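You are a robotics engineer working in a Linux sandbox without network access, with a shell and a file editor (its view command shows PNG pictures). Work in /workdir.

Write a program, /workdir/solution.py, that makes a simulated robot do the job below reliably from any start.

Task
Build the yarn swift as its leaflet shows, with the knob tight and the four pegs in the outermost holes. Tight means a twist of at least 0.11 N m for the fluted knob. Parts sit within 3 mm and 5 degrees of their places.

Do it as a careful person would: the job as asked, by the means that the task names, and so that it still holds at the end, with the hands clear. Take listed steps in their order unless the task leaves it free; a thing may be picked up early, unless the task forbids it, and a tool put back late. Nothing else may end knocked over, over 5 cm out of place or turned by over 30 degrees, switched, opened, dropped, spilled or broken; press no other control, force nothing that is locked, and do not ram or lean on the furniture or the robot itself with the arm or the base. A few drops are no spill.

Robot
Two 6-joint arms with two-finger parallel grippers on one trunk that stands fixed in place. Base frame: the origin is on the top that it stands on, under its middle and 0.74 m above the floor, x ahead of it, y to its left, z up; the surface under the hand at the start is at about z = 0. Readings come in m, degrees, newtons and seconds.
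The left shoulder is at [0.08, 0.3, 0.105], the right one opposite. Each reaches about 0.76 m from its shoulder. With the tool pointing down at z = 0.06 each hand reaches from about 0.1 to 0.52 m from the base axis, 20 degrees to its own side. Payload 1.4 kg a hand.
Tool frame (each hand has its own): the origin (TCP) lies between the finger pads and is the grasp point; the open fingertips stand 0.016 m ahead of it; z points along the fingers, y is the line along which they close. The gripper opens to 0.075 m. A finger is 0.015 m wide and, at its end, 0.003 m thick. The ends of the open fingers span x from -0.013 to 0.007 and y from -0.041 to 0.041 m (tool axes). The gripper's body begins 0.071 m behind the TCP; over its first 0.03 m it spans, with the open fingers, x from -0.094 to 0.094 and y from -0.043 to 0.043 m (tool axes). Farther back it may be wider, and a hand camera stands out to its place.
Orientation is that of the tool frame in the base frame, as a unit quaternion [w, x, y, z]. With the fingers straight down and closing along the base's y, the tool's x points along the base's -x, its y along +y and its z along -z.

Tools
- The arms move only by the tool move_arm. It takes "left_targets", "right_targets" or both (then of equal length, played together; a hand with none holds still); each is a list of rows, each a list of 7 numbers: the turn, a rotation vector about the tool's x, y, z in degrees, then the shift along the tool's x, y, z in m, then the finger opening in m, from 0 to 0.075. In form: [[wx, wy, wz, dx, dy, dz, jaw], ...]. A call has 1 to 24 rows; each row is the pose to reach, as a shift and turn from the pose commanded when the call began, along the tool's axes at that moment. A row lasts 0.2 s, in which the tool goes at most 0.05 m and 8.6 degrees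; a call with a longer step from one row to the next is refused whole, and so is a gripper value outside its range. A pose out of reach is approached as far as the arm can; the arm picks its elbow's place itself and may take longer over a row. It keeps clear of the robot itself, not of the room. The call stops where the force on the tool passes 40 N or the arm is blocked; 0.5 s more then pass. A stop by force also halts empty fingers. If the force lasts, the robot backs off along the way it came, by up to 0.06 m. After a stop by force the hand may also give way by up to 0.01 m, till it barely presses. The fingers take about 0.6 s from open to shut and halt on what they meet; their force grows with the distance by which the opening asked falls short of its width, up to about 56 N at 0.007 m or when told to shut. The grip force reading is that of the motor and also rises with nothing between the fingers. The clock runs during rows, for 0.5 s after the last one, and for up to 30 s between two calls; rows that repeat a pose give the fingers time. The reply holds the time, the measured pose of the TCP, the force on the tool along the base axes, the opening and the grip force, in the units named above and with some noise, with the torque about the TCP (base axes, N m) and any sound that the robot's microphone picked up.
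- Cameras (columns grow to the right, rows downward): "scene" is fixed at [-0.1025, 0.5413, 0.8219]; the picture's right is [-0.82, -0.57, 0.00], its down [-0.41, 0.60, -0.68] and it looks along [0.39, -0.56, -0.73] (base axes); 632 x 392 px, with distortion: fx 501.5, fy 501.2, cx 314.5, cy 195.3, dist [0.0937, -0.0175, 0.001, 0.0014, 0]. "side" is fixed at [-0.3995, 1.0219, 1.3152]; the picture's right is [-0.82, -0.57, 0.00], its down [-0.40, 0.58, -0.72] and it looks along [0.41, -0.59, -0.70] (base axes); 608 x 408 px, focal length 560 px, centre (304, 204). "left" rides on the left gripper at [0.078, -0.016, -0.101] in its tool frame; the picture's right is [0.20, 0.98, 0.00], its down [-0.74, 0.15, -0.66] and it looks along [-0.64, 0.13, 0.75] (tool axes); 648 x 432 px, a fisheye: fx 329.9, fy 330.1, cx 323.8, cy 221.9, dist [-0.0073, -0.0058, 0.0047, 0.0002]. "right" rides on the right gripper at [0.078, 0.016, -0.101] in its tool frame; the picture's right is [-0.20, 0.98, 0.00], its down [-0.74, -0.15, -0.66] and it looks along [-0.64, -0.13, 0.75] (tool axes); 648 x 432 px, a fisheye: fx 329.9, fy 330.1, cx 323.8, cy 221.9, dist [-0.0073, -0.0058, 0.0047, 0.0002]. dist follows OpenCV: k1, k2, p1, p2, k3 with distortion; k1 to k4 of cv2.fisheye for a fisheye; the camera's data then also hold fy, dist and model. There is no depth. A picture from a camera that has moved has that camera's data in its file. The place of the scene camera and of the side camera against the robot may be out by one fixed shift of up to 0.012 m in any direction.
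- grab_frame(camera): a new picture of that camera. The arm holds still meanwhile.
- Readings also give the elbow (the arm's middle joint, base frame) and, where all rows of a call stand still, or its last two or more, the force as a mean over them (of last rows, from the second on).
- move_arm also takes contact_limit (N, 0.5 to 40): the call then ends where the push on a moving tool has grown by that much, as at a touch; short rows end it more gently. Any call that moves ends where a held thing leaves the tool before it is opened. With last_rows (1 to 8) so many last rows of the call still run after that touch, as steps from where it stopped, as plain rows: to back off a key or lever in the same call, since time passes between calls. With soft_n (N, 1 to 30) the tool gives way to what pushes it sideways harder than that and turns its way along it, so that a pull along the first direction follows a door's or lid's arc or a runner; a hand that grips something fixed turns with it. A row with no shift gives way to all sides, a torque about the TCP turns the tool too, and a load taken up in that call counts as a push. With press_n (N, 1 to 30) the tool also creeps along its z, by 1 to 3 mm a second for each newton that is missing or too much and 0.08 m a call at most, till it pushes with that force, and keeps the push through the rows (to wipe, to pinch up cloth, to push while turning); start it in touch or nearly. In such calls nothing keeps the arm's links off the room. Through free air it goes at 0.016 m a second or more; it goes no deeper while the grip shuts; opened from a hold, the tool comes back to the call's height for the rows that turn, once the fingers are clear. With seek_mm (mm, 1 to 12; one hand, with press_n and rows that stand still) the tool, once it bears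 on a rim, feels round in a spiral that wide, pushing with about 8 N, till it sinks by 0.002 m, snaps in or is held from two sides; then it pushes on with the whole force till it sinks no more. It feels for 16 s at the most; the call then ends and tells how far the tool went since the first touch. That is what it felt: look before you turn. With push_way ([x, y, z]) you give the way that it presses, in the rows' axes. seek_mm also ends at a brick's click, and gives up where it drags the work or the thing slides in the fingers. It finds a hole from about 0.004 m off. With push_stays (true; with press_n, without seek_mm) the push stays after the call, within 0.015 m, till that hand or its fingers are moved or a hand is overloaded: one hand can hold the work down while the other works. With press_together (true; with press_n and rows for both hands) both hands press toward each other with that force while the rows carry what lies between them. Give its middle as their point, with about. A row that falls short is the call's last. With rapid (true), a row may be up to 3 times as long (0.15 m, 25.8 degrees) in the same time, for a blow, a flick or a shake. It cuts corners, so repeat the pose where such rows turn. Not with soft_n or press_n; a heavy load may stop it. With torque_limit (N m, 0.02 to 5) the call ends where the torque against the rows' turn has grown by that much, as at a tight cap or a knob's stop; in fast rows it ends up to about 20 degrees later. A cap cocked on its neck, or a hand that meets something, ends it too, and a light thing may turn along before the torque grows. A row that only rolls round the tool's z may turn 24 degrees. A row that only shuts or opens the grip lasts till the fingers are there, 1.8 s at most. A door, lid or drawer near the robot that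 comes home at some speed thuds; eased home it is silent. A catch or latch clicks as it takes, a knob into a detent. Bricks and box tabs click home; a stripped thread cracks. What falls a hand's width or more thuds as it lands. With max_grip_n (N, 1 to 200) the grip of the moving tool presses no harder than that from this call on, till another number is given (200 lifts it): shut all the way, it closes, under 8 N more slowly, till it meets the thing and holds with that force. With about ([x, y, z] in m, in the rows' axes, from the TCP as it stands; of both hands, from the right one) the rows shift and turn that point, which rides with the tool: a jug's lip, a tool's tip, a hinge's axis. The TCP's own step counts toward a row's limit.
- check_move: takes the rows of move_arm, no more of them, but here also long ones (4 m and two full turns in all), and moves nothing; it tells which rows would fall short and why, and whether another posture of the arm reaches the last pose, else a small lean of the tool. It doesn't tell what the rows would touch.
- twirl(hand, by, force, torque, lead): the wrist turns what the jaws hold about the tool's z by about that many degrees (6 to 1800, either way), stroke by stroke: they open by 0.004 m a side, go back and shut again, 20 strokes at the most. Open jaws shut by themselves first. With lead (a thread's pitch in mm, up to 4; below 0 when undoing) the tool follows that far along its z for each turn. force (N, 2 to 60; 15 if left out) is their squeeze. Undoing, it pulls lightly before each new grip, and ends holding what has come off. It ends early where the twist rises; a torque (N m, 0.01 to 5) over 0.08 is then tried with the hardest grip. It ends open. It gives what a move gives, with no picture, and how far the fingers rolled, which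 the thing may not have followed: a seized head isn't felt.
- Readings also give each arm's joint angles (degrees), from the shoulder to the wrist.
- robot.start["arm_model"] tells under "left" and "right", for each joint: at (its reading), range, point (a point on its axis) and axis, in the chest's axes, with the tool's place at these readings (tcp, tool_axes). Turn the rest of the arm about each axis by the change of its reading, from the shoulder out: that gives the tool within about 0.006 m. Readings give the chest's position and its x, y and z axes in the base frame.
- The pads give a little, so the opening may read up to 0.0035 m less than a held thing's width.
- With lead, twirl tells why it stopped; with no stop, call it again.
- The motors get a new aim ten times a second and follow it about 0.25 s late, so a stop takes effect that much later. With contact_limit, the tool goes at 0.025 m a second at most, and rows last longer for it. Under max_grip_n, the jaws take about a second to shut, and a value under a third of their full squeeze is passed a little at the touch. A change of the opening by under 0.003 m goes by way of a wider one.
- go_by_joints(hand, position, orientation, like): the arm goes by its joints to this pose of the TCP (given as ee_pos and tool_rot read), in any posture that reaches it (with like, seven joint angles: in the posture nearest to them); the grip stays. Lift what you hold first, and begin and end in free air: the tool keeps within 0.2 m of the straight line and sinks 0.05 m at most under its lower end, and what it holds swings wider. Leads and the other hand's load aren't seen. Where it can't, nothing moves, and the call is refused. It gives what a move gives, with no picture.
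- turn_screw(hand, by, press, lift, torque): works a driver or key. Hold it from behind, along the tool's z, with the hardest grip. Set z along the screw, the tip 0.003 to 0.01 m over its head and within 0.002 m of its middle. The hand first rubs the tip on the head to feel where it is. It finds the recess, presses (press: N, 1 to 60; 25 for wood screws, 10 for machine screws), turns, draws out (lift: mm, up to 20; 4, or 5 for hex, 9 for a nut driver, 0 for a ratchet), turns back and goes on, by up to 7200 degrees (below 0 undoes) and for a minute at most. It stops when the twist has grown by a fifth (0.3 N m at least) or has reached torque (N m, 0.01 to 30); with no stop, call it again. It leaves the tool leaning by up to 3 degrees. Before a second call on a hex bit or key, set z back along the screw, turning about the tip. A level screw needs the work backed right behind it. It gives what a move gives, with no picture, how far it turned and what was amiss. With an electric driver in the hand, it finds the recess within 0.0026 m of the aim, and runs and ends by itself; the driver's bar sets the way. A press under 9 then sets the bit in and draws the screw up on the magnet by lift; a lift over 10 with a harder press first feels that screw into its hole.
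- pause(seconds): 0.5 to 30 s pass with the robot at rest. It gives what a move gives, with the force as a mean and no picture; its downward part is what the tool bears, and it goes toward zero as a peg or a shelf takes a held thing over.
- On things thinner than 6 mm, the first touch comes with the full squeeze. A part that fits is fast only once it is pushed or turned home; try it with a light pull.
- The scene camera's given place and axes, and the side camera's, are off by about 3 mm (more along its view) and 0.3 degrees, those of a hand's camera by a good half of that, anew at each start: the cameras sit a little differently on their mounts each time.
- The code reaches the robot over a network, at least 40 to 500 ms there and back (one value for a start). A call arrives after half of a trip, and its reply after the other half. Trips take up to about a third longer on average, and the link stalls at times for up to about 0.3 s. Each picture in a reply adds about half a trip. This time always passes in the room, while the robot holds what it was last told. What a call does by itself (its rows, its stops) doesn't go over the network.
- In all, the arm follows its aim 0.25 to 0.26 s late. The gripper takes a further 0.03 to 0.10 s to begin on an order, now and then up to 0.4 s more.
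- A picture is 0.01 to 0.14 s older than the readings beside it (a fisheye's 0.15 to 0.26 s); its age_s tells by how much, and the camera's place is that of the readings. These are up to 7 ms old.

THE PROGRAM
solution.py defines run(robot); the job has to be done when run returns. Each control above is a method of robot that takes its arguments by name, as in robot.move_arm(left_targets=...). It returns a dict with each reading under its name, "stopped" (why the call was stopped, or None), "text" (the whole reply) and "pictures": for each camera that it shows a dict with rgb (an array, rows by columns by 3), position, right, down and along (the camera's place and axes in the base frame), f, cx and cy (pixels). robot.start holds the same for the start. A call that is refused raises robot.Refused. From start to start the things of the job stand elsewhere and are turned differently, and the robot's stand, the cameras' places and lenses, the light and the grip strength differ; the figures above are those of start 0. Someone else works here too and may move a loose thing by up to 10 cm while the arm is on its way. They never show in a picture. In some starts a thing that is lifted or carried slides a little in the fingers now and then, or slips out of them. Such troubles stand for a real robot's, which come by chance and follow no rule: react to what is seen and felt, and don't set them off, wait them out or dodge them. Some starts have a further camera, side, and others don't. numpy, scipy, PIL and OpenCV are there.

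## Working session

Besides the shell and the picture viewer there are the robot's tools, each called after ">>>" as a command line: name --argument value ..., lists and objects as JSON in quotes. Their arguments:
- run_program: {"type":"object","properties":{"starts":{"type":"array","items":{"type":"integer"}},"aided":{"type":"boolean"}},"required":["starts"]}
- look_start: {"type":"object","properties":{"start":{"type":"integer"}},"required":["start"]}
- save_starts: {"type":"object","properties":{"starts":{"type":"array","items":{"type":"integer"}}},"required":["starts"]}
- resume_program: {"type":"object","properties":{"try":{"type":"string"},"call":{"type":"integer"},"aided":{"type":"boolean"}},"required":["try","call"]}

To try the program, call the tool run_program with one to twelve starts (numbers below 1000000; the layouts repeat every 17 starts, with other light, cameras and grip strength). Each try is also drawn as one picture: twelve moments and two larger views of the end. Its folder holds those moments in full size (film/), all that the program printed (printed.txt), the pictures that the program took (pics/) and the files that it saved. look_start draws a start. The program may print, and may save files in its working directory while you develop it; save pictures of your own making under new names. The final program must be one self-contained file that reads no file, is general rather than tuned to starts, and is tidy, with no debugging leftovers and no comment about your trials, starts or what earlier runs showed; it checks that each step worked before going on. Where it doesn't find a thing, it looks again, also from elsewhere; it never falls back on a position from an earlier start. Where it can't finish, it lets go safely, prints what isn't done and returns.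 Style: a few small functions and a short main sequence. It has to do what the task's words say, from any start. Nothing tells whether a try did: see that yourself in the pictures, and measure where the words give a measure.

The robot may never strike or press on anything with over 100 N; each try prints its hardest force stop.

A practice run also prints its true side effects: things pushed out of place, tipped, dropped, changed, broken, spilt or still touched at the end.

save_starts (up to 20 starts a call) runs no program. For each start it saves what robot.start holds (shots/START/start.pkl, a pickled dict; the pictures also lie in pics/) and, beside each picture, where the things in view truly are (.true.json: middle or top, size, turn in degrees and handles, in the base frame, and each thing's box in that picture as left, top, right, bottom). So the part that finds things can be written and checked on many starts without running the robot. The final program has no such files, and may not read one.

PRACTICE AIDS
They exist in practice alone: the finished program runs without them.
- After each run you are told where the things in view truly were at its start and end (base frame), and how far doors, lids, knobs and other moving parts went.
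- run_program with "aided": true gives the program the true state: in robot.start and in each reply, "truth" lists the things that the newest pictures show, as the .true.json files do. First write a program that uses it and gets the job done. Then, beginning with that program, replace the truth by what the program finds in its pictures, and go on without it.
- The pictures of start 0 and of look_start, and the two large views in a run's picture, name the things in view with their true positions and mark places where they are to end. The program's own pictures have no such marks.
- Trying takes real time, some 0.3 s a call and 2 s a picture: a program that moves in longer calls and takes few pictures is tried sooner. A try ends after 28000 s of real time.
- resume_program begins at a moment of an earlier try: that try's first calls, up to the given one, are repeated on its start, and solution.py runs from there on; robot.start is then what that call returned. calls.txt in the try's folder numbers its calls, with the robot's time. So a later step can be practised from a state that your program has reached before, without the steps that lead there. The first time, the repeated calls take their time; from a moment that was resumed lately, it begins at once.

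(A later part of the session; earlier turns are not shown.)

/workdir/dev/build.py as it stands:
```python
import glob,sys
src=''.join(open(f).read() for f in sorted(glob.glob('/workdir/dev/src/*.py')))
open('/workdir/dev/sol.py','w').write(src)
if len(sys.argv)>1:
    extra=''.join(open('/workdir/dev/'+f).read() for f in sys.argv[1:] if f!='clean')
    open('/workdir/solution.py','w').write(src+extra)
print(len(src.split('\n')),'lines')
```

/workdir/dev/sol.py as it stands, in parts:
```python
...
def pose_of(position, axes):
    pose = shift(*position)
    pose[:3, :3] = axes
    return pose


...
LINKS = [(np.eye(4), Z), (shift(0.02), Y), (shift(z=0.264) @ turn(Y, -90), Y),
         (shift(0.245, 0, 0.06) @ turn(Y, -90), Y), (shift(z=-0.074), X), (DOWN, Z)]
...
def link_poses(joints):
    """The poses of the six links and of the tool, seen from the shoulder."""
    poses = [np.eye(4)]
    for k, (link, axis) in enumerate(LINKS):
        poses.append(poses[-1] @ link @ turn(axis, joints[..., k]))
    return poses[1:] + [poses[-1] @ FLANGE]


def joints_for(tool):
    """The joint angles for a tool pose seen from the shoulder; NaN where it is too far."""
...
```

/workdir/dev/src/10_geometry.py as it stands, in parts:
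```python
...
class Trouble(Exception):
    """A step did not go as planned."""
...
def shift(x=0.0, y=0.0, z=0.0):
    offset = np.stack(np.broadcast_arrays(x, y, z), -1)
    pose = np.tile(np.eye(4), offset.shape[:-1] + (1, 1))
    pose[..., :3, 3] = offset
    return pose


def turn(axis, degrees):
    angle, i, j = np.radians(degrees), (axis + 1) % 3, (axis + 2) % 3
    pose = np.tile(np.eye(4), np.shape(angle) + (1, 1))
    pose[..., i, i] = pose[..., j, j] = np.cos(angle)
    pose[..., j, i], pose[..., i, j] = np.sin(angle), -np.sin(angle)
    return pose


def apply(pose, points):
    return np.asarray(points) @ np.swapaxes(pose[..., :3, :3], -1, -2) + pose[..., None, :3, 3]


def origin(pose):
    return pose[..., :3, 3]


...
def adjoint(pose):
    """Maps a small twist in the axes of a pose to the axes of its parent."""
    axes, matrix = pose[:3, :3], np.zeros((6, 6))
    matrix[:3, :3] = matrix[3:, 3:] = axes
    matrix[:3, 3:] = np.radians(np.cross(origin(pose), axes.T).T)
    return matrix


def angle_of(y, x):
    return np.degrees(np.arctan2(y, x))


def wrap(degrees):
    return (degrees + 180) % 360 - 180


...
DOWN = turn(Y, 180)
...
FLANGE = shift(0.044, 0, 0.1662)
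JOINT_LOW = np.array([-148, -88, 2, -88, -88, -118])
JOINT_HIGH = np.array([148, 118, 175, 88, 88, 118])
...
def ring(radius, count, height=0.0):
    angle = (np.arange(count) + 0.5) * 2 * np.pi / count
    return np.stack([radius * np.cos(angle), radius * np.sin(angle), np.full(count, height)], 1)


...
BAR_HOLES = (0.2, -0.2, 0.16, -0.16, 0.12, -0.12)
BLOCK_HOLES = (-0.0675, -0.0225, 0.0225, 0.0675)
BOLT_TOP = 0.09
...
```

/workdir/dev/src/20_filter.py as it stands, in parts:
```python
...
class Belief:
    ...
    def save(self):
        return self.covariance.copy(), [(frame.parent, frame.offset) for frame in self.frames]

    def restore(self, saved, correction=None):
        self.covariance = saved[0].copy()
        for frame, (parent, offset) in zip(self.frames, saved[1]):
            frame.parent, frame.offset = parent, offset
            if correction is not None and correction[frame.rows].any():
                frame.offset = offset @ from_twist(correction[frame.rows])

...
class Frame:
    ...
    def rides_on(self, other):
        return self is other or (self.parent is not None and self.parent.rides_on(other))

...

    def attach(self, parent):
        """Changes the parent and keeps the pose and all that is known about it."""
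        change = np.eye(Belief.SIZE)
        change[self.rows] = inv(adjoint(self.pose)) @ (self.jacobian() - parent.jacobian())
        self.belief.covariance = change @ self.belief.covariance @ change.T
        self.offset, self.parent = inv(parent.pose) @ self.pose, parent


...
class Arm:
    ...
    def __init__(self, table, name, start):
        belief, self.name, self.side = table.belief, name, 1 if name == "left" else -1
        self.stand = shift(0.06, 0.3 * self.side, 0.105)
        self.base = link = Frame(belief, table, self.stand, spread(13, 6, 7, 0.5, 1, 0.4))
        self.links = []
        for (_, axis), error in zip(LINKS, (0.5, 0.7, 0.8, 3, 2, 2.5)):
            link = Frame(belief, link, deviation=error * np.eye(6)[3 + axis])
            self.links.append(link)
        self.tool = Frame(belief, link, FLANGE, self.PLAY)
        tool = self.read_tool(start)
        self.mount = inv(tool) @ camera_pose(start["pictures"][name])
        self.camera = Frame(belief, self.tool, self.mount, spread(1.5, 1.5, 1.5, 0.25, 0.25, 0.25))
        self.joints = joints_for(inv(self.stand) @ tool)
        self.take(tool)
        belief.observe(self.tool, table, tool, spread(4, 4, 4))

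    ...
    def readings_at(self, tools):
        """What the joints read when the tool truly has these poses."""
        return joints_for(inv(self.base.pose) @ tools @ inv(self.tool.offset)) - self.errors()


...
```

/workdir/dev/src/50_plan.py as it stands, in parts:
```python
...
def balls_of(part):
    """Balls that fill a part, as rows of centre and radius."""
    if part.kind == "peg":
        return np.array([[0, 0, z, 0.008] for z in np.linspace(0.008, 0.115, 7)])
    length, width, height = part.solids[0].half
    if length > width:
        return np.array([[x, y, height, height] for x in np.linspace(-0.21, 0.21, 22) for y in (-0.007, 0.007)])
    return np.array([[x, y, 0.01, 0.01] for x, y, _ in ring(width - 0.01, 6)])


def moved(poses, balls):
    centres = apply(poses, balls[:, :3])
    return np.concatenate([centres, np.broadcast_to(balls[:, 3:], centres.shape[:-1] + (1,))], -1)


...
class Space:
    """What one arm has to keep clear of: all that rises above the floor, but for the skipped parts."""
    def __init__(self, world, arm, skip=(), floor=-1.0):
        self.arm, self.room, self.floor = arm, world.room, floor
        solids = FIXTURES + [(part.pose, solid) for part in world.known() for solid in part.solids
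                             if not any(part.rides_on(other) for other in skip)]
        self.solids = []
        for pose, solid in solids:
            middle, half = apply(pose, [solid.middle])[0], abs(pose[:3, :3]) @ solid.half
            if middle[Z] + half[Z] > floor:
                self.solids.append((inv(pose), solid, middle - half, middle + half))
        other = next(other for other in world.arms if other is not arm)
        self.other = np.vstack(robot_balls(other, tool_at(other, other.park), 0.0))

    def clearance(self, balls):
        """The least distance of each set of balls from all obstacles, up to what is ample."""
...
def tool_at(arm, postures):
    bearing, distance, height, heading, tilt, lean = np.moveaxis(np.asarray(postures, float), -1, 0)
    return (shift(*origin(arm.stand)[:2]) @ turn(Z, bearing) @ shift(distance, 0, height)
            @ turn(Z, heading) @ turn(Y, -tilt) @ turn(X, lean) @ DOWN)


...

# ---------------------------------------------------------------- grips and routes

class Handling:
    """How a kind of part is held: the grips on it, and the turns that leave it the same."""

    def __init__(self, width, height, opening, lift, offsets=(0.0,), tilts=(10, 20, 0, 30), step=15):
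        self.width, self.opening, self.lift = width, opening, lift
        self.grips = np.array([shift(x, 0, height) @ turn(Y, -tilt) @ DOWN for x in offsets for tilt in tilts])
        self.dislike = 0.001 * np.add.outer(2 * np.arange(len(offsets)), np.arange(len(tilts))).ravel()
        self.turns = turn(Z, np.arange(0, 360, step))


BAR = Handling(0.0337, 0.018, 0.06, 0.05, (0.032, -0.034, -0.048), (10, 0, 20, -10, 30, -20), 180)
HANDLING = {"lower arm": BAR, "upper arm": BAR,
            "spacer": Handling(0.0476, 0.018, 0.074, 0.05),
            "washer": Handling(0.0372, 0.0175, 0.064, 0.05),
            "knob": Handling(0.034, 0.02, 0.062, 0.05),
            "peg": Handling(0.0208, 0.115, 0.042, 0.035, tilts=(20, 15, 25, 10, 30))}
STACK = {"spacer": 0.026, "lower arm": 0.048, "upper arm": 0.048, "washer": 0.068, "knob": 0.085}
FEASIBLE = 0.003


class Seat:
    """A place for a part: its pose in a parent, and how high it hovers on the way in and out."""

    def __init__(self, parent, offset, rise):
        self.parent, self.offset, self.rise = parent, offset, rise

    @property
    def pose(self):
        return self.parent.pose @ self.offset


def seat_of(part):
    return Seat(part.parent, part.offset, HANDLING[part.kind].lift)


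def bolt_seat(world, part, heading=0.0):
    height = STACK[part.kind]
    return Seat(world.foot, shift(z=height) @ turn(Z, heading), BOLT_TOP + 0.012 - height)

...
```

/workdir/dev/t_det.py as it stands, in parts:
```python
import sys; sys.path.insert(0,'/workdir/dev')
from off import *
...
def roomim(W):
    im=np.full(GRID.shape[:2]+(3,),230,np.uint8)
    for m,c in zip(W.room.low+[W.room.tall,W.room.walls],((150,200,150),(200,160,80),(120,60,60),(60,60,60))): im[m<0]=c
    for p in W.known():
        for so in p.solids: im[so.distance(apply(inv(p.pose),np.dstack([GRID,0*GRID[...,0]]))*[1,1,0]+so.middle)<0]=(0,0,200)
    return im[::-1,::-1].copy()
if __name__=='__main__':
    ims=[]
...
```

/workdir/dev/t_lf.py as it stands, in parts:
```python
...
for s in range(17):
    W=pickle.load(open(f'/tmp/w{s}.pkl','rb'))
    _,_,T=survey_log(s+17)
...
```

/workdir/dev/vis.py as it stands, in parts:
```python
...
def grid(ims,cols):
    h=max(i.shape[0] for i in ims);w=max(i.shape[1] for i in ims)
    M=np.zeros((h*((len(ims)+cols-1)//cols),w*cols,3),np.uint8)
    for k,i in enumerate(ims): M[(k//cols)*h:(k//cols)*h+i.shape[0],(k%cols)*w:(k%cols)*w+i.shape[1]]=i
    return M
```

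```bash
cd /workdir/dev; python - <<'EOF'
p='src/10_geometry.py'; s=open(p).read()
s=s.replace("JOINT_LOW = np.array([-148, -88, 2, -88, -88, -118])","JOINT_LOW = np.array([-148, -88, 28, -88, -88, -118])")
open(p,'w').write(s)

p='src/20_filter.py'; s=open(p).read()
s=s.replace('''    def attach(self, parent):''','''    def jostle(self, deviation):
        """Like loosen, but along and about the axes of the parent."""
        change = inv(adjoint(self.offset)) * deviation
        self.belief.covariance[self.rows, self.rows] += change @ change.T

    def attach(self, parent):''')
s=s.replace('''        self.base = link =''','''        self.park = np.array([0, 0.17, 0.2, 0, 25, 0])
        self.base = link =''')
open(p,'w').write(s)

p='src/50_plan.py'; s=open(p).read()
s=s.replace('''    return np.array([[x, y, 0.01, 0.01] for x, y, _ in ring(width - 0.01, 6)])''',
'''    return np.array([[x, y, 0.01, 0.01] for radius in np.arange(width - 0.01, 0, -0.03)
                     for x, y, _ in ring(radius, 4 + int(radius / 0.004))])''')
s=s.replace("other.park), 0.0))","other.park), 0.06))")
i=s.index('# ---------------------------------------------------------------- grips and routes')
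s=s[:i]+'''# ---------------------------------------------------------------- grips and routes

class Handling:
    """How a kind of part is held: the grips on it, best first, and the turns that leave it the same."""

    def __init__(self, width, height, opening, lift, offsets=(0.0,), tilts=(10, 20, 0, 30), step=15):
        self.width, self.opening, self.lift = width, opening, lift
        self.grips = np.array([shift(x, 0, height) @ turn(Y, -tilt) @ DOWN for x in offsets for tilt in tilts])
        self.dislike = 0.001 * np.add.outer(2 * np.arange(len(offsets)), np.arange(len(tilts))).ravel()
        self.turns = turn(Z, np.arange(0, 360, step))


BAR = Handling(0.0337, 0.018, 0.06, 0.05, (0.032, -0.034, -0.048), (10, 0, 20, -10, 30, -20), 180)
HANDLING = {"lower arm": BAR, "upper arm": BAR,
            "foot": Handling(0.01, 0.074, 0.04, 0.04),
            "spacer": Handling(0.0476, 0.018, 0.074, 0.05),
            "washer": Handling(0.0372, 0.0175, 0.064, 0.05),
            "knob": Handling(0.034, 0.02, 0.062, 0.05),
            "peg": Handling(0.0208, 0.115, 0.042, 0.035, tilts=(20, 15, 25, 10, 30))}
STACK = {"spacer": 0.026, "lower arm": 0.048, "upper arm": 0.048, "washer": 0.068, "knob": 0.085}
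FEASIBLE, ROOMY = 0.003, 0.02


class Seat:
    """A place for a part: its pose in a parent, and how high it hovers on the way in and out."""

    def __init__(self, parent, offset, rise):
        self.parent, self.offset, self.rise = parent, offset, rise

    @property
    def pose(self):
        return self.parent.pose @ self.offset


def seat_of(part):
    return Seat(part.parent, part.offset, HANDLING[part.kind].lift)


def bolt_seat(world, part, heading=0.0):
    """The place of a part on the bolt. The upper arm lies across the lower one."""
    height = STACK[part.kind]
    if part is world.upper:
        return Seat(world.lower, turn(Z, 90), BOLT_TOP + 0.012 - height)
    return Seat(world.foot, shift(z=height) @ turn(Z, heading), BOLT_TOP + 0.012 - height)


def hole_seats(world, places):
    return [Seat(bar, shift(x, 0, 0.005), 0.027) for bar in (world.lower, world.upper) for x in places]


def rate(world, arm, part, seats, loaded, grips):
    """Margins for taking a part from seats or, if loaded, for putting it there; by seat, grip and turn."""
    handling, bulky = HANDLING[part.kind], part.kind != "peg"
    poses = np.array([seat.pose for seat in seats])[:, None, None] @ handling.turns
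    skip = [part, world.foot] if bulky and seats[0].parent.rides_on(world.foot) else [part]
    space, margin = Space(world, arm, skip, floor=origin(poses)[..., Z].min() + 0.003), ROOMY
    for rise in (seats[0].rise, 0):
        tools = shift(z=rise) @ poses @ grips[:, None]
        load = moved(shift(z=rise) @ poses, balls_of(part)) if loaded and bulky else None
        margin = np.minimum(margin, space.margin(tools, handling.opening, load))
    return margin - 0.001 * (np.nan_to_num(arm.readings_at(tools)[..., 5]) / 90) ** 2


def rate_both(world, part, seats, loaded):
    """The margins with the best turn, by arm, seat and grip."""
    grips = HANDLING[part.kind].grips
    return np.array([rate(world, arm, part, seats, loaded, grips).max(2) for arm in world.arms])


def route_margin(world, part, seat):
    """The margin for bringing a part to a seat; a way with a stop in between is never roomy."""
    taking, putting = rate_both(world, part, [seat_of(part)], False), rate_both(world, part, [seat], True)
    return max(np.minimum(taking, putting).max(), min(taking.max(), putting.max(), 2 * FEASIBLE))


def stopovers(world, part):
    """Free places where a part can be put down on the way, to be taken anew or by the other hand."""
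    if part.kind == "peg":
        seats = hole_seats(world, BAR_HOLES[2:])
        seats += [Seat(world.block, shift(x, 0, 0.009), 0.027) for x in BLOCK_HOLES]
        return [seat for seat in seats
                if all(norm(origin(seat.pose) - origin(peg.pose)) > 0.02 for peg in world.pegs if peg is not part)]
    yaws = np.arange(0, 180, 15) if HANDLING[part.kind] is BAR else [0]
    poses = (shift(*np.mgrid[0.2:0.45:0.04, -0.4:0.41:0.04])[:, :, None] @ turn(Z, yaws)).reshape(-1, 4, 4)
    clear = Space(world, world.arms[0], [part], floor=0.003).clearance(moved(poses, balls_of(part)))
    poses = np.random.default_rng(0).permutation(poses[clear >= min(ROOMY, clear.max())])[:80]
    return [Seat(world.table, pose, HANDLING[part.kind].lift) for pose in poses]


def plan_move(world, part, goals, whim):
    """The next move of a part, as arm, grip, seat and turn there: to a goal, or else to a stopover.
    After a failure some whim makes for another choice."""
    handling, random = HANDLING[part.kind], np.random.default_rng(int(1e4 * whim))
    arms, grips, dislike = [arm for arm in world.arms if part.parent is arm.tool], inv(part.offset)[None], 0
    taking = np.full((1, 1, 1, 1), ROOMY)
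    if not arms:
        arms, grips, dislike = world.arms, handling.grips, handling.dislike[:, None]
        taking = np.array([rate(world, arm, part, [seat_of(part)], False, grips) for arm in arms])

    def best(seats, onward):
        putting = np.array([rate(world, arm, part, seats, True, grips) for arm in arms])
        margin = np.minimum(np.minimum(putting, taking.max(3, keepdims=True)), np.reshape(onward, (-1, 1, 1)))
        score = np.where(margin >= FEASIBLE, margin + 0.1 * putting - dislike, -1)
        a, s, g, t = np.unravel_index(np.argmax(score + whim * random.random(score.shape)), score.shape)
        if score[a, s, g, t] > -1:
            return arms[a], handling.turns[np.argmax(taking[a, 0, g])] @ grips[g], seats[s], handling.turns[t]

    move = best(goals, ROOMY) if goals else None
    if not move and (stops := stopovers(world, part)):
        onward = ROOMY
        if goals:
            putting = rate_both(world, part, goals, True).max(1, keepdims=True)
            onward = np.minimum(rate_both(world, part, stops, False), putting).max((0, 2))
        move = best(stops, onward)
    if not move:
        raise Trouble(f"no hand can bring the {part.kind} to its place")
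    return move


def site_margin(world, site):
    """The least margin of the steps that follow, if the foot stands so that the lower arm has this pose."""
    saved, foot = world.belief.save(), world.foot
    place = Seat(world.table, site @ turn(Z, angle_of(foot.pose[Y, X], foot.pose[X, X]) - angle_of(site[Y, X], site[X, X])),
                 HANDLING["foot"].lift)
    margins = [route_margin(world, foot, place)] if norm(origin(site) - origin(foot.pose)) > 0.01 else []
    foot.offset = site
    for part in (world.lower, world.upper, world.washer, world.knob):
        seat = bolt_seat(world, part)
        margins.append(route_margin(world, part, seat))
        part.parent, part.offset = seat.parent, seat.offset
    putting = rate_both(world, world.pegs[0], hole_seats(world, BAR_HOLES[:2]), True)
    taking = np.hstack([rate_both(world, peg, [seat_of(peg)], False) for peg in world.pegs])
    direct = np.sort(np.minimum(taking[:, :, None], putting[:, None]).max((0, 3)), axis=0)[-2]
    margins += list(np.maximum(direct, np.minimum(putting.max((0, 2)), 2 * FEASIBLE)))
    world.belief.restore(saved)
    return min(margins) + 0.1 * np.mean(margins)


def choose_site(world):
    """Where the foot should stand and how the lower arm should point, so that the cross fits in and all
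    can be reached. The foot stays where it is if that leaves enough room."""
    steps = np.mgrid[-0.15:0.151:0.015, -0.15:0.151:0.015].reshape(2, -1).T
    headings = np.arange(0, 180, 5)
    sites = shift(*(origin(world.foot.pose)[:2] + steps).T)[:, None] @ turn(Z, headings)
    cross = np.vstack(moved(shift(z=0.048) @ turn(Z, [0, 90]), balls_of(world.lower)))[::3]
    balls = moved(sites[:, :18], np.vstack([cross, balls_of(world.foot)[:21]]))
    hope = Space(world, world.arms[0], [world.foot], floor=0.003).clearance(balls)
    for part in (world.washer, world.knob):
        hope = np.minimum(hope, norm(balls[..., :2] - origin(part.pose)[:2], axis=-1).min(-1) - 0.035)
    points = apply(sites[:, :18], [[0, 0, 0], [0.2, 0, 0], [-0.2, 0, 0], [0, 0.2, 0], [0, -0.2, 0]])
    reach = np.min([norm(points[..., :2] - origin(arm.stand)[:2], axis=-1) for arm in world.arms], 0)
    hope = np.minimum(np.minimum(hope, ROOMY), ([0.45, 0.5, 0.5, 0.5, 0.5] - reach).min(-1))
    way = norm(steps, axis=1)
    cost = 0.004 * (way > 0.001) + 0.04 * way + 0.002 * (way > 0.046)
    hope, best = np.tile(1.1 * hope - cost[:, None], 2), (-np.inf, None)
    for _ in range(80):
        k, h = np.unravel_index(np.argmax(hope), hope.shape)
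        if best[0] > hope[k, h] - 0.003:
            break
        best = max(best, (site_margin(world, sites[k, h]) - cost[k], sites[k, h]), key=lambda pair: pair[0])
        hope[np.ix_(norm(steps - steps[k], axis=1) < 0.025, abs(wrap(2 * (headings - headings[h]))) < 15)] -= 0.002
        hope[k, h] = -np.inf
    world.debug = best[0], _
    return best[1]


def choose_park(world, arm):
    """A posture out of the way, as far to the arm's own side as there is room."""
    postures = np.array([[arm.side * bearing, 0.17, 0.2, 0, 25, 0] for bearing in range(-30, 61, 5)])
    margins = Space(world, arm).margin(tool_at(arm, postures), 0.06)
    return postures[np.argmax(margins + 1e-5 * np.arange(len(margins)))]
'''
open(p,'w').write(s)
EOF
python build.py; cat > t_pl.py <<'EOF'
import sys; sys.path.insert(0,'/workdir/dev')
from off import *
from t_det import roomim
def load(s):
    W=pickle.load(open(f'/tmp/w{s}.pkl','rb'))
    for a in W.arms: a.park=np.array([0,0.17,0.2,0,25,0])
    for a in W.arms: a.park=choose_park(W,a)
    return W
def put(p,seat): p.parent,p.offset=seat.parent,seat.offset
f=lambda x:' '.join('%3d'%round(1000*v) for v in np.ravel(x))
if __name__=='__main__':
  ims=[]
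  for s in eval(sys.argv[1]):
    W=load(s); t0=time.time(); put(W.spacer,bolt_seat(W,W.spacer))
    site=choose_site(W)
    print(s,'park',[int(a.park[0]) for a in W.arms],'move',f((origin(site)-origin(W.foot.pose))[:2]),'h',round(angle_of(site[1,0],site[0,0])),'score',f(W.debug[0]),'m',f(site_margin(W,site)),'n',W.debug[1],'t %.0f'%(time.time()-t0),flush=True)
    W.foot.offset=site; put(W.lower,bolt_seat(W,W.lower)); put(W.upper,bolt_seat(W,W.upper))
    im=roomim(W); cv2.putText(im,str(s%17),(5,25),0,0.9,(0,0,0),2); ims.append(im)
  save(sys.argv[2],grid(ims,3))
EOF
export OMP_NUM_THREADS=1 OPENBLAS_NUM_THREADS=1; python t_pl.py "range(0,9)" /tmp/ra.png > /tmp/a.txt & python t_pl.py "range(9,17)" /tmp/rb.png > /tmp/b.txt; wait; cat /tmp/a.txt /tmp/b.txt
```

```text
1093 lines
0 park [60, 25] move  15  15 h 85 score  11 m  16 n 4 t 3
1 park [40, -60] move -15 -30 h 40 score  -7 m  -1 n 4 t 3
2 park [5, 30] move -75 -45 h 150 score  -2 m   8 n 28 t 11
3 park [0, -30] move  15 -30 h 135 score   9 m  14 n 52 t 20
4 park [5, 30] move   0   0 h 130 score  13 m  13 n 12 t 5
5 park [0, 15] move  15 -30 h 0 score  12 m  17 n 7 t 4
6 park [10, 10] move -135  60 h 0 score  10 m  22 n 33 t 12
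7 park [60, -40] move   0   0 h 135 score   8 m   8 n 79 t 30
8 park [-30, -60] move   0 -15 h 140 score  13 m  17 n 6 t 4
9 park [5, 20] move -45   0 h 125 score  12 m  18 n 2 t 1
10 park [-10, 30] move -45   0 h 135 score   2 m   8 n 28 t 10
11 park [60, 30] move -30  60 h 60 score  13 m  21 n 45 t 17
12 park [10, -60] move -135  45 h 170 score   2 m  14 n 56 t 21
13 park [60, -60] move -45   0 h 160 score   2 m   8 n 26 t 12
14 park [60, 25] move   0   0 h 60 score  17 m  17 n 2 t 2
15 park [-30, -20] move   0 -30 h 155 score  16 m  21 n 8 t 4
16 park [40, 30] move -90  75 h 25 score   7 m  18 n 11 t 7
```

```bash
cd /workdir/dev; python - <<'EOF'
p='src/50_plan.py'; s=open(p).read()
s=s.replace("return postures[np.argmax(margins + 1e-5 * np.arange(len(margins)))]","return postures[np.argmax(np.minimum(margins, ROOMY) + 1e-5 * np.arange(len(margins)))]")
s=s.replace("0.17, 0.2, 0, 25, 0]","0.17, 0.2, 0, 30, 0]")
i,j=s.index('def site_margin'),s.index('def choose_park')
s=s[:i]+'''def unease(margins):
    return (1 - np.minimum(margins, ROOMY) / ROOMY) ** 3


def site_unease(world, site):
    """How cramped the steps that follow are, if the foot stands so that the lower arm has this pose."""
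    saved, margins = world.belief.save(), []
    if norm(origin(site) - origin(world.foot.pose)) > 0.01:
        margins.append(route_margin(world, world.foot, Seat(world.table, site, HANDLING["foot"].lift)))
    world.foot.offset = site
    for part in (world.lower, world.upper, world.washer, world.knob):
        seat = bolt_seat(world, part)
        margins.append(route_margin(world, part, seat))
        part.parent, part.offset = seat.parent, seat.offset
    putting = rate_both(world, world.pegs[0], hole_seats(world, BAR_HOLES[:2]), True)
    taking = np.hstack([rate_both(world, peg, [seat_of(peg)], False) for peg in world.pegs])
    direct = np.sort(np.minimum(taking[:, :, None], putting[:, None]).max((0, 3)), axis=0)[-2]
    margins += list(np.maximum(direct, np.minimum(putting.max((0, 2)), 2 * FEASIBLE)))
    world.belief.restore(saved)
    world.margins = margins
    return unease(np.array(margins)).sum()


def choose_site(world):
    """Where the foot should stand and how the lower arm should point, so that the cross fits in and all
    can be reached. The foot stays where it is if that leaves enough room."""
    steps, headings = np.mgrid[-10:11, -10:11].reshape(2, -1).T * 0.015, np.arange(0, 180, 5)
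    sites = shift(*(origin(world.foot.pose)[:2] + steps).T)[:, None] @ turn(Z, headings)
    cross = np.vstack(moved(shift(z=0.048) @ turn(Z, [0, 90]), balls_of(world.lower)))[::3]
    balls = moved(sites[:, :18], np.vstack([cross, balls_of(world.foot)[:21]]))
    room = Space(world, world.arms[0], [world.foot], floor=0.003).clearance(balls)
    for part in (world.washer, world.knob):
        room = np.minimum(room, norm(balls[..., :2] - origin(part.pose)[:2], axis=-1).min(-1) - 0.025)
    points = apply(sites[:, :18], [[0, 0, 0], [0.2, 0, 0], [-0.2, 0, 0], [0, 0.2, 0], [0, -0.2, 0]])
    reach = np.min([norm(points[..., :2] - origin(arm.stand)[:2], axis=-1) for arm in world.arms], 0)
    way = norm(steps, axis=1)
    cost = 0.15 * (way > 0) + 2 * way + 0.1 * (way > 0.046)
    guess = unease(room) + unease([0.45, 0.505, 0.505, 0.505, 0.505] - reach).sum(-1)
    guess, best = np.tile(guess + cost[:, None], 2), (np.inf, None)
    for _ in range(60):
        k, h = np.unravel_index(np.argmin(guess), guess.shape)
        if best[0] < guess[k, h] + 0.05:
            break
        best = min(best, (site_unease(world, sites[k, h]) + cost[k], sites[k, h]), key=lambda pair: pair[0])
        guess[np.ix_(norm(steps - steps[k], axis=1) < 0.025, abs(wrap(2 * (headings - headings[h]))) < 15)] += 0.05
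        guess[k, h] = np.inf
    world.debug = best[0], _
    return best[1]


'''+s[j:]
open(p,'w').write(s)
p='t_pl.py'; s=open(p).read()
s=s.replace("'m',f(site_margin(W,site))","'u %.2f'%site_unease(W,site),'m',f(W.margins)").replace("'score',f(W.debug[0]),","").replace("0,25,0","0,30,0")
open(p,'w').write(s)
p='src/20_filter.py'; s=open(p).read()
s=s.replace("0.17, 0.2, 0, 25, 0]","0.17, 0.2, 0, 30, 0]")
open(p,'w').write(s)
EOF
python build.py;export OMP_NUM_THREADS=1 OPENBLAS_NUM_THREADS=1; python t_pl.py "range(0,9)" /tmp/ra.png > /tmp/a.txt & python t_pl.py "range(9,17)" /tmp/rb.png > /tmp/b.txt; wait; cat /tmp/a.txt /tmp/b.txt
```

```text
1096 lines
0 park [60, -60] move   0   0 h 85 u 0.05 m  14  20  15  19  20  20  20  20 n 2 t 2
1 park [60, -60] move -30 -75 h 120 u 0.76 m   9  19  12  12   5  20  20  20  20 n 30 t 11
2 park [60, -60] move -90 -45 h 145 u 0.64 m  20  20  20  19  16  20   6   6  20 n 59 t 24
3 park [60, -60] move   0 -30 h 135 u 0.09 m  20  20  20  14  20  20  12  20  20 n 10 t 5
4 park [60, -20] move   0   0 h 125 u 0.07 m  19  20  19  13  15  20  20  20 n 4 t 2
5 park [60, -60] move   0 -45 h 5 u 0.00 m  20  17  20  19  20  20  20  20  20 n 9 t 4
6 park [60, -60] move -30 -15 h 135 u 0.35 m  20  20  17  20  20  20   6  20  20 n 59 t 20
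7 park [60, -60] move   0   0 h 135 u 0.36 m  20  14  20  20  20   6  20  20 n 59 t 23
8 park [60, -60] move   0   0 h 135 u 0.01 m  20  20  20  20  20  20  16  20 n 2 t 1
9 park [60, -25] move -30  30 h 35 u 0.06 m  20  12  20  20  20  20  20  20  20 n 3 t 2
10 park [55, -60] move -45   0 h 135 u 0.35 m  20  20  20  16  20  20   6  20  20 n 42 t 17
11 park [60, -60] move -15  30 h 65 u 0.00 m  20  20  19  19  20  20  20  20  20 n 21 t 9
12 park [60, -60] move -75 -45 h 125 u 0.39 m  20  20  20  20  20  20   6  13  20 n 59 t 24
13 park [60, -60] move -30 -30 h 150 u 0.35 m  20   6  20  16  19  20  19  20  20 n 59 t 20
14 park [60, -60] move   0   0 h 55 u 0.00 m  20  19  19  20  19  19  20  20 n 1 t 1
15 park [60, -20] move   0   0 h 0 u 0.00 m  20  20  20  20  20  20  18  20 n 5 t 2
16 park [60, -60] move -90  60 h 120 u 0.08 m  20  20  20  11  20  20  20  20  20 n 30 t 13
```

```bash
cd /workdir/dev; cat > t_sag.py <<'EOF'
import sys; sys.path.insert(0,'/workdir/dev')
from off import *
rows=[]
for f in sorted(glob.glob('/workdir/runs/*/log.pkl')):
    try: L=pickle.load(open(f,'rb'))
    except Exception as e: continue
    prev={}; R=[]
    for e in L:
        if e[0]!='move' or len(e)<5: continue
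        n,r=e[1],e[2]
        if r['stopped']: continue
        st=shift(0.06,0.3 if n=='left' else -0.3,0.105)
        w,x,y,z=r[n+'_tool_rot']; T=pose_of(r[n+'_ee_pos'],Rotation.from_quat([x,y,z,w]).as_matrix())
        q=joints_for(inv(st)@T); c=joints_for(inv(st)@pose_of(e[3],e[4]))
        if n in prev: R.append((n,q,c-q,c-prev[n]))
        prev[n]=c
    for n in ('left','right'):
        S=[x for x in R if x[0]==n]
        if len(S)<8: continue
        Q=np.array([x[1] for x in S]); B=np.array([x[2] for x in S]); D=np.array([x[3] for x in S])
        P=link_poses(Q); out=[]
        for j in range(6):
            ax=P[j][:,:3,LINKS[j][1]]; com=origin(P[5]@shift(0.02,0,0.06))
            lever=np.cross(com-origin(P[j]),[0,0,-1]); g=(lever*ax).sum(1)
            A=np.c_[g,np.sign(D[:,j])*(abs(D[:,j])>2)]; ok=abs(D[:,j])>2
            if ok.sum()<5: out.append('   -   '); continue
            x=np.linalg.lstsq(A[ok],B[ok,j],rcond=1e-3)[0]; out.append('g%5.1f f%4.2f r%4.2f'%(x[0],x[1],(A@x-B[:,j])[ok].std()))
        print(f.split('/')[-2][:11],n[0],len(S),' | '.join(out))
EOF
python t_sag.py | awk 'NR<=26'
```

```text
003_start7 l 8 g  0.0 f0.20 r0.25 |    -    | g  1.5 f0.59 r0.75 | g-11.5 f0.77 r1.06 |    -    | g -0.0 f0.19 r0.05
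003_start7 r 64 g  0.0 f0.07 r0.11 | g -0.1 f0.22 r0.11 | g  0.2 f0.18 r0.13 | g  4.6 f0.14 r0.15 |    -    |    -   
004_start7 r 9    -    |    -    |    -    |    -    |    -    |    -   
005_start7 r 9    -    |    -    |    -    |    -    |    -    |    -   
006_start7 r 46    -    |    -    | g  0.2 f0.41 r0.49 | g  5.1 f0.43 r0.49 |    -    |    -   
007_start7 l 15    -    |    -    | g  0.1 f0.33 r0.35 | g -5.7 f0.22 r0.36 |    -    |    -   
007_start7 r 28    -    | g -0.6 f0.26 r0.19 | g -0.4 f0.38 r0.29 | g-13.5 f0.33 r0.23 |    -    |    -   
008_start7 r 29    -    | g -0.6 f0.32 r0.28 | g -2.6 f0.40 r0.35 | g -7.4 f0.28 r0.31 |    -    |    -   
010_start7 r 16 g  0.0 f0.05 r0.06 | g -2.0 f-0.05 r0.18 | g -2.4 f0.07 r0.16 |    -    |    -    | g -0.0 f0.20 r0.20
011_start7 r 15 g  0.0 f0.08 r0.08 | g -0.0 f0.01 r0.12 | g  0.5 f0.04 r0.18 |    -    |    -    | g -0.0 f0.10 r0.23
013_start7 l 11    -    |    -    | g  0.8 f0.34 r0.33 | g -0.6 f0.18 r0.09 |    -    |    -   
014_start7 l 20    -    |    -    | g  1.3 f0.26 r0.39 | g -2.7 f0.22 r0.29 |    -    |    -   
015_start7 l 30    -    | g  0.1 f0.32 r0.10 | g  1.0 f0.29 r0.27 | g -2.5 f0.28 r0.18 |    -    |    -   
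016_start7 r 12    -    |    -    | g -4.2 f0.74 r1.12 | g-38.7 f0.19 r1.37 |    -    |    -   
017_start17 l 9 g  0.0 f-0.04 r0.32 | g -0.1 f0.19 r0.15 | g  0.3 f0.15 r0.12 | g -4.8 f-0.01 r0.21 | g-75.5 f0.40 r0.15 | g -0.0 f0.30 r0.40
017_start17 r 9 g  0.0 f-0.18 r0.34 | g -0.2 f0.28 r0.21 | g  0.3 f-0.03 r0.21 | g  1.2 f0.24 r0.15 | g-31.6 f0.25 r0.13 | g -0.0 f0.12 r0.54
017_start18 l 9 g  0.0 f0.22 r0.26 | g  0.2 f0.16 r0.10 | g -0.0 f0.16 r0.14 | g -4.6 f-0.04 r0.18 | g -8.6 f0.17 r0.19 | g -0.0 f0.05 r0.18
017_start18 r 9 g  0.0 f0.20 r0.25 | g  0.7 f0.14 r0.20 | g -0.7 f0.04 r0.15 | g  5.8 f0.25 r0.19 | g -0.7 f0.12 r0.13 | g -0.0 f0.06 r0.25
017_start19 l 9 g  0.0 f0.03 r0.36 | g -0.2 f0.08 r0.22 | g -0.3 f0.19 r0.25 | g  6.2 f0.19 r0.06 | g 37.5 f-0.02 r0.11 | g  0.0 f0.02 r0.26
017_start19 r 9 g  0.0 f0.18 r0.27 | g -0.7 f0.07 r0.08 | g -0.2 f0.16 r0.19 | g  5.0 f0.14 r0.14 | g-32.5 f0.19 r0.15 | g -0.0 f0.12 r0.24
017_start20 l 9 g  0.0 f-0.01 r0.30 | g  0.2 f0.25 r0.16 | g -0.2 f0.21 r0.27 | g  9.1 f0.17 r0.18 | g-60.8 f0.42 r0.20 | g -0.0 f0.25 r0.31
017_start20 r 9 g  0.0 f0.17 r0.25 | g  1.7 f0.30 r0.40 | g -1.3 f-0.08 r0.48 | g  7.2 f0.21 r0.29 | g 37.8 f0.11 r0.13 | g -0.0 f0.24 r0.34
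017_start21 l 9 g  0.0 f-0.02 r0.35 | g  0.2 f0.22 r0.20 | g  0.9 f0.06 r0.15 | g -4.5 f0.06 r0.22 | g-33.3 f0.33 r0.29 | g -0.0 f0.31 r0.33
017_start22 l 9 g  0.0 f0.11 r0.19 | g  0.0 f0.17 r0.24 | g -0.1 f-0.01 r0.16 | g  2.9 f0.12 r0.15 | g-60.9 f0.30 r0.06 | g -0.0 f0.21 r0.21
017_start22 r 9 g  0.0 f0.03 r0.27 | g  0.9 f0.19 r0.18 | g -0.2 f0.19 r0.29 | g -7.0 f-0.11 r0.13 | g-37.6 f0.23 r0.22 | g -0.0 f0.11 r0.25
018_start23 l 9 g  0.0 f0.12 r0.23 | g  0.6 f0.15 r0.11 | g -1.0 f0.17 r0.22 | g  8.7 f0.17 r0.19 | g-53.5 f0.27 r0.10 | g -0.0 f0.10 r0.15
```

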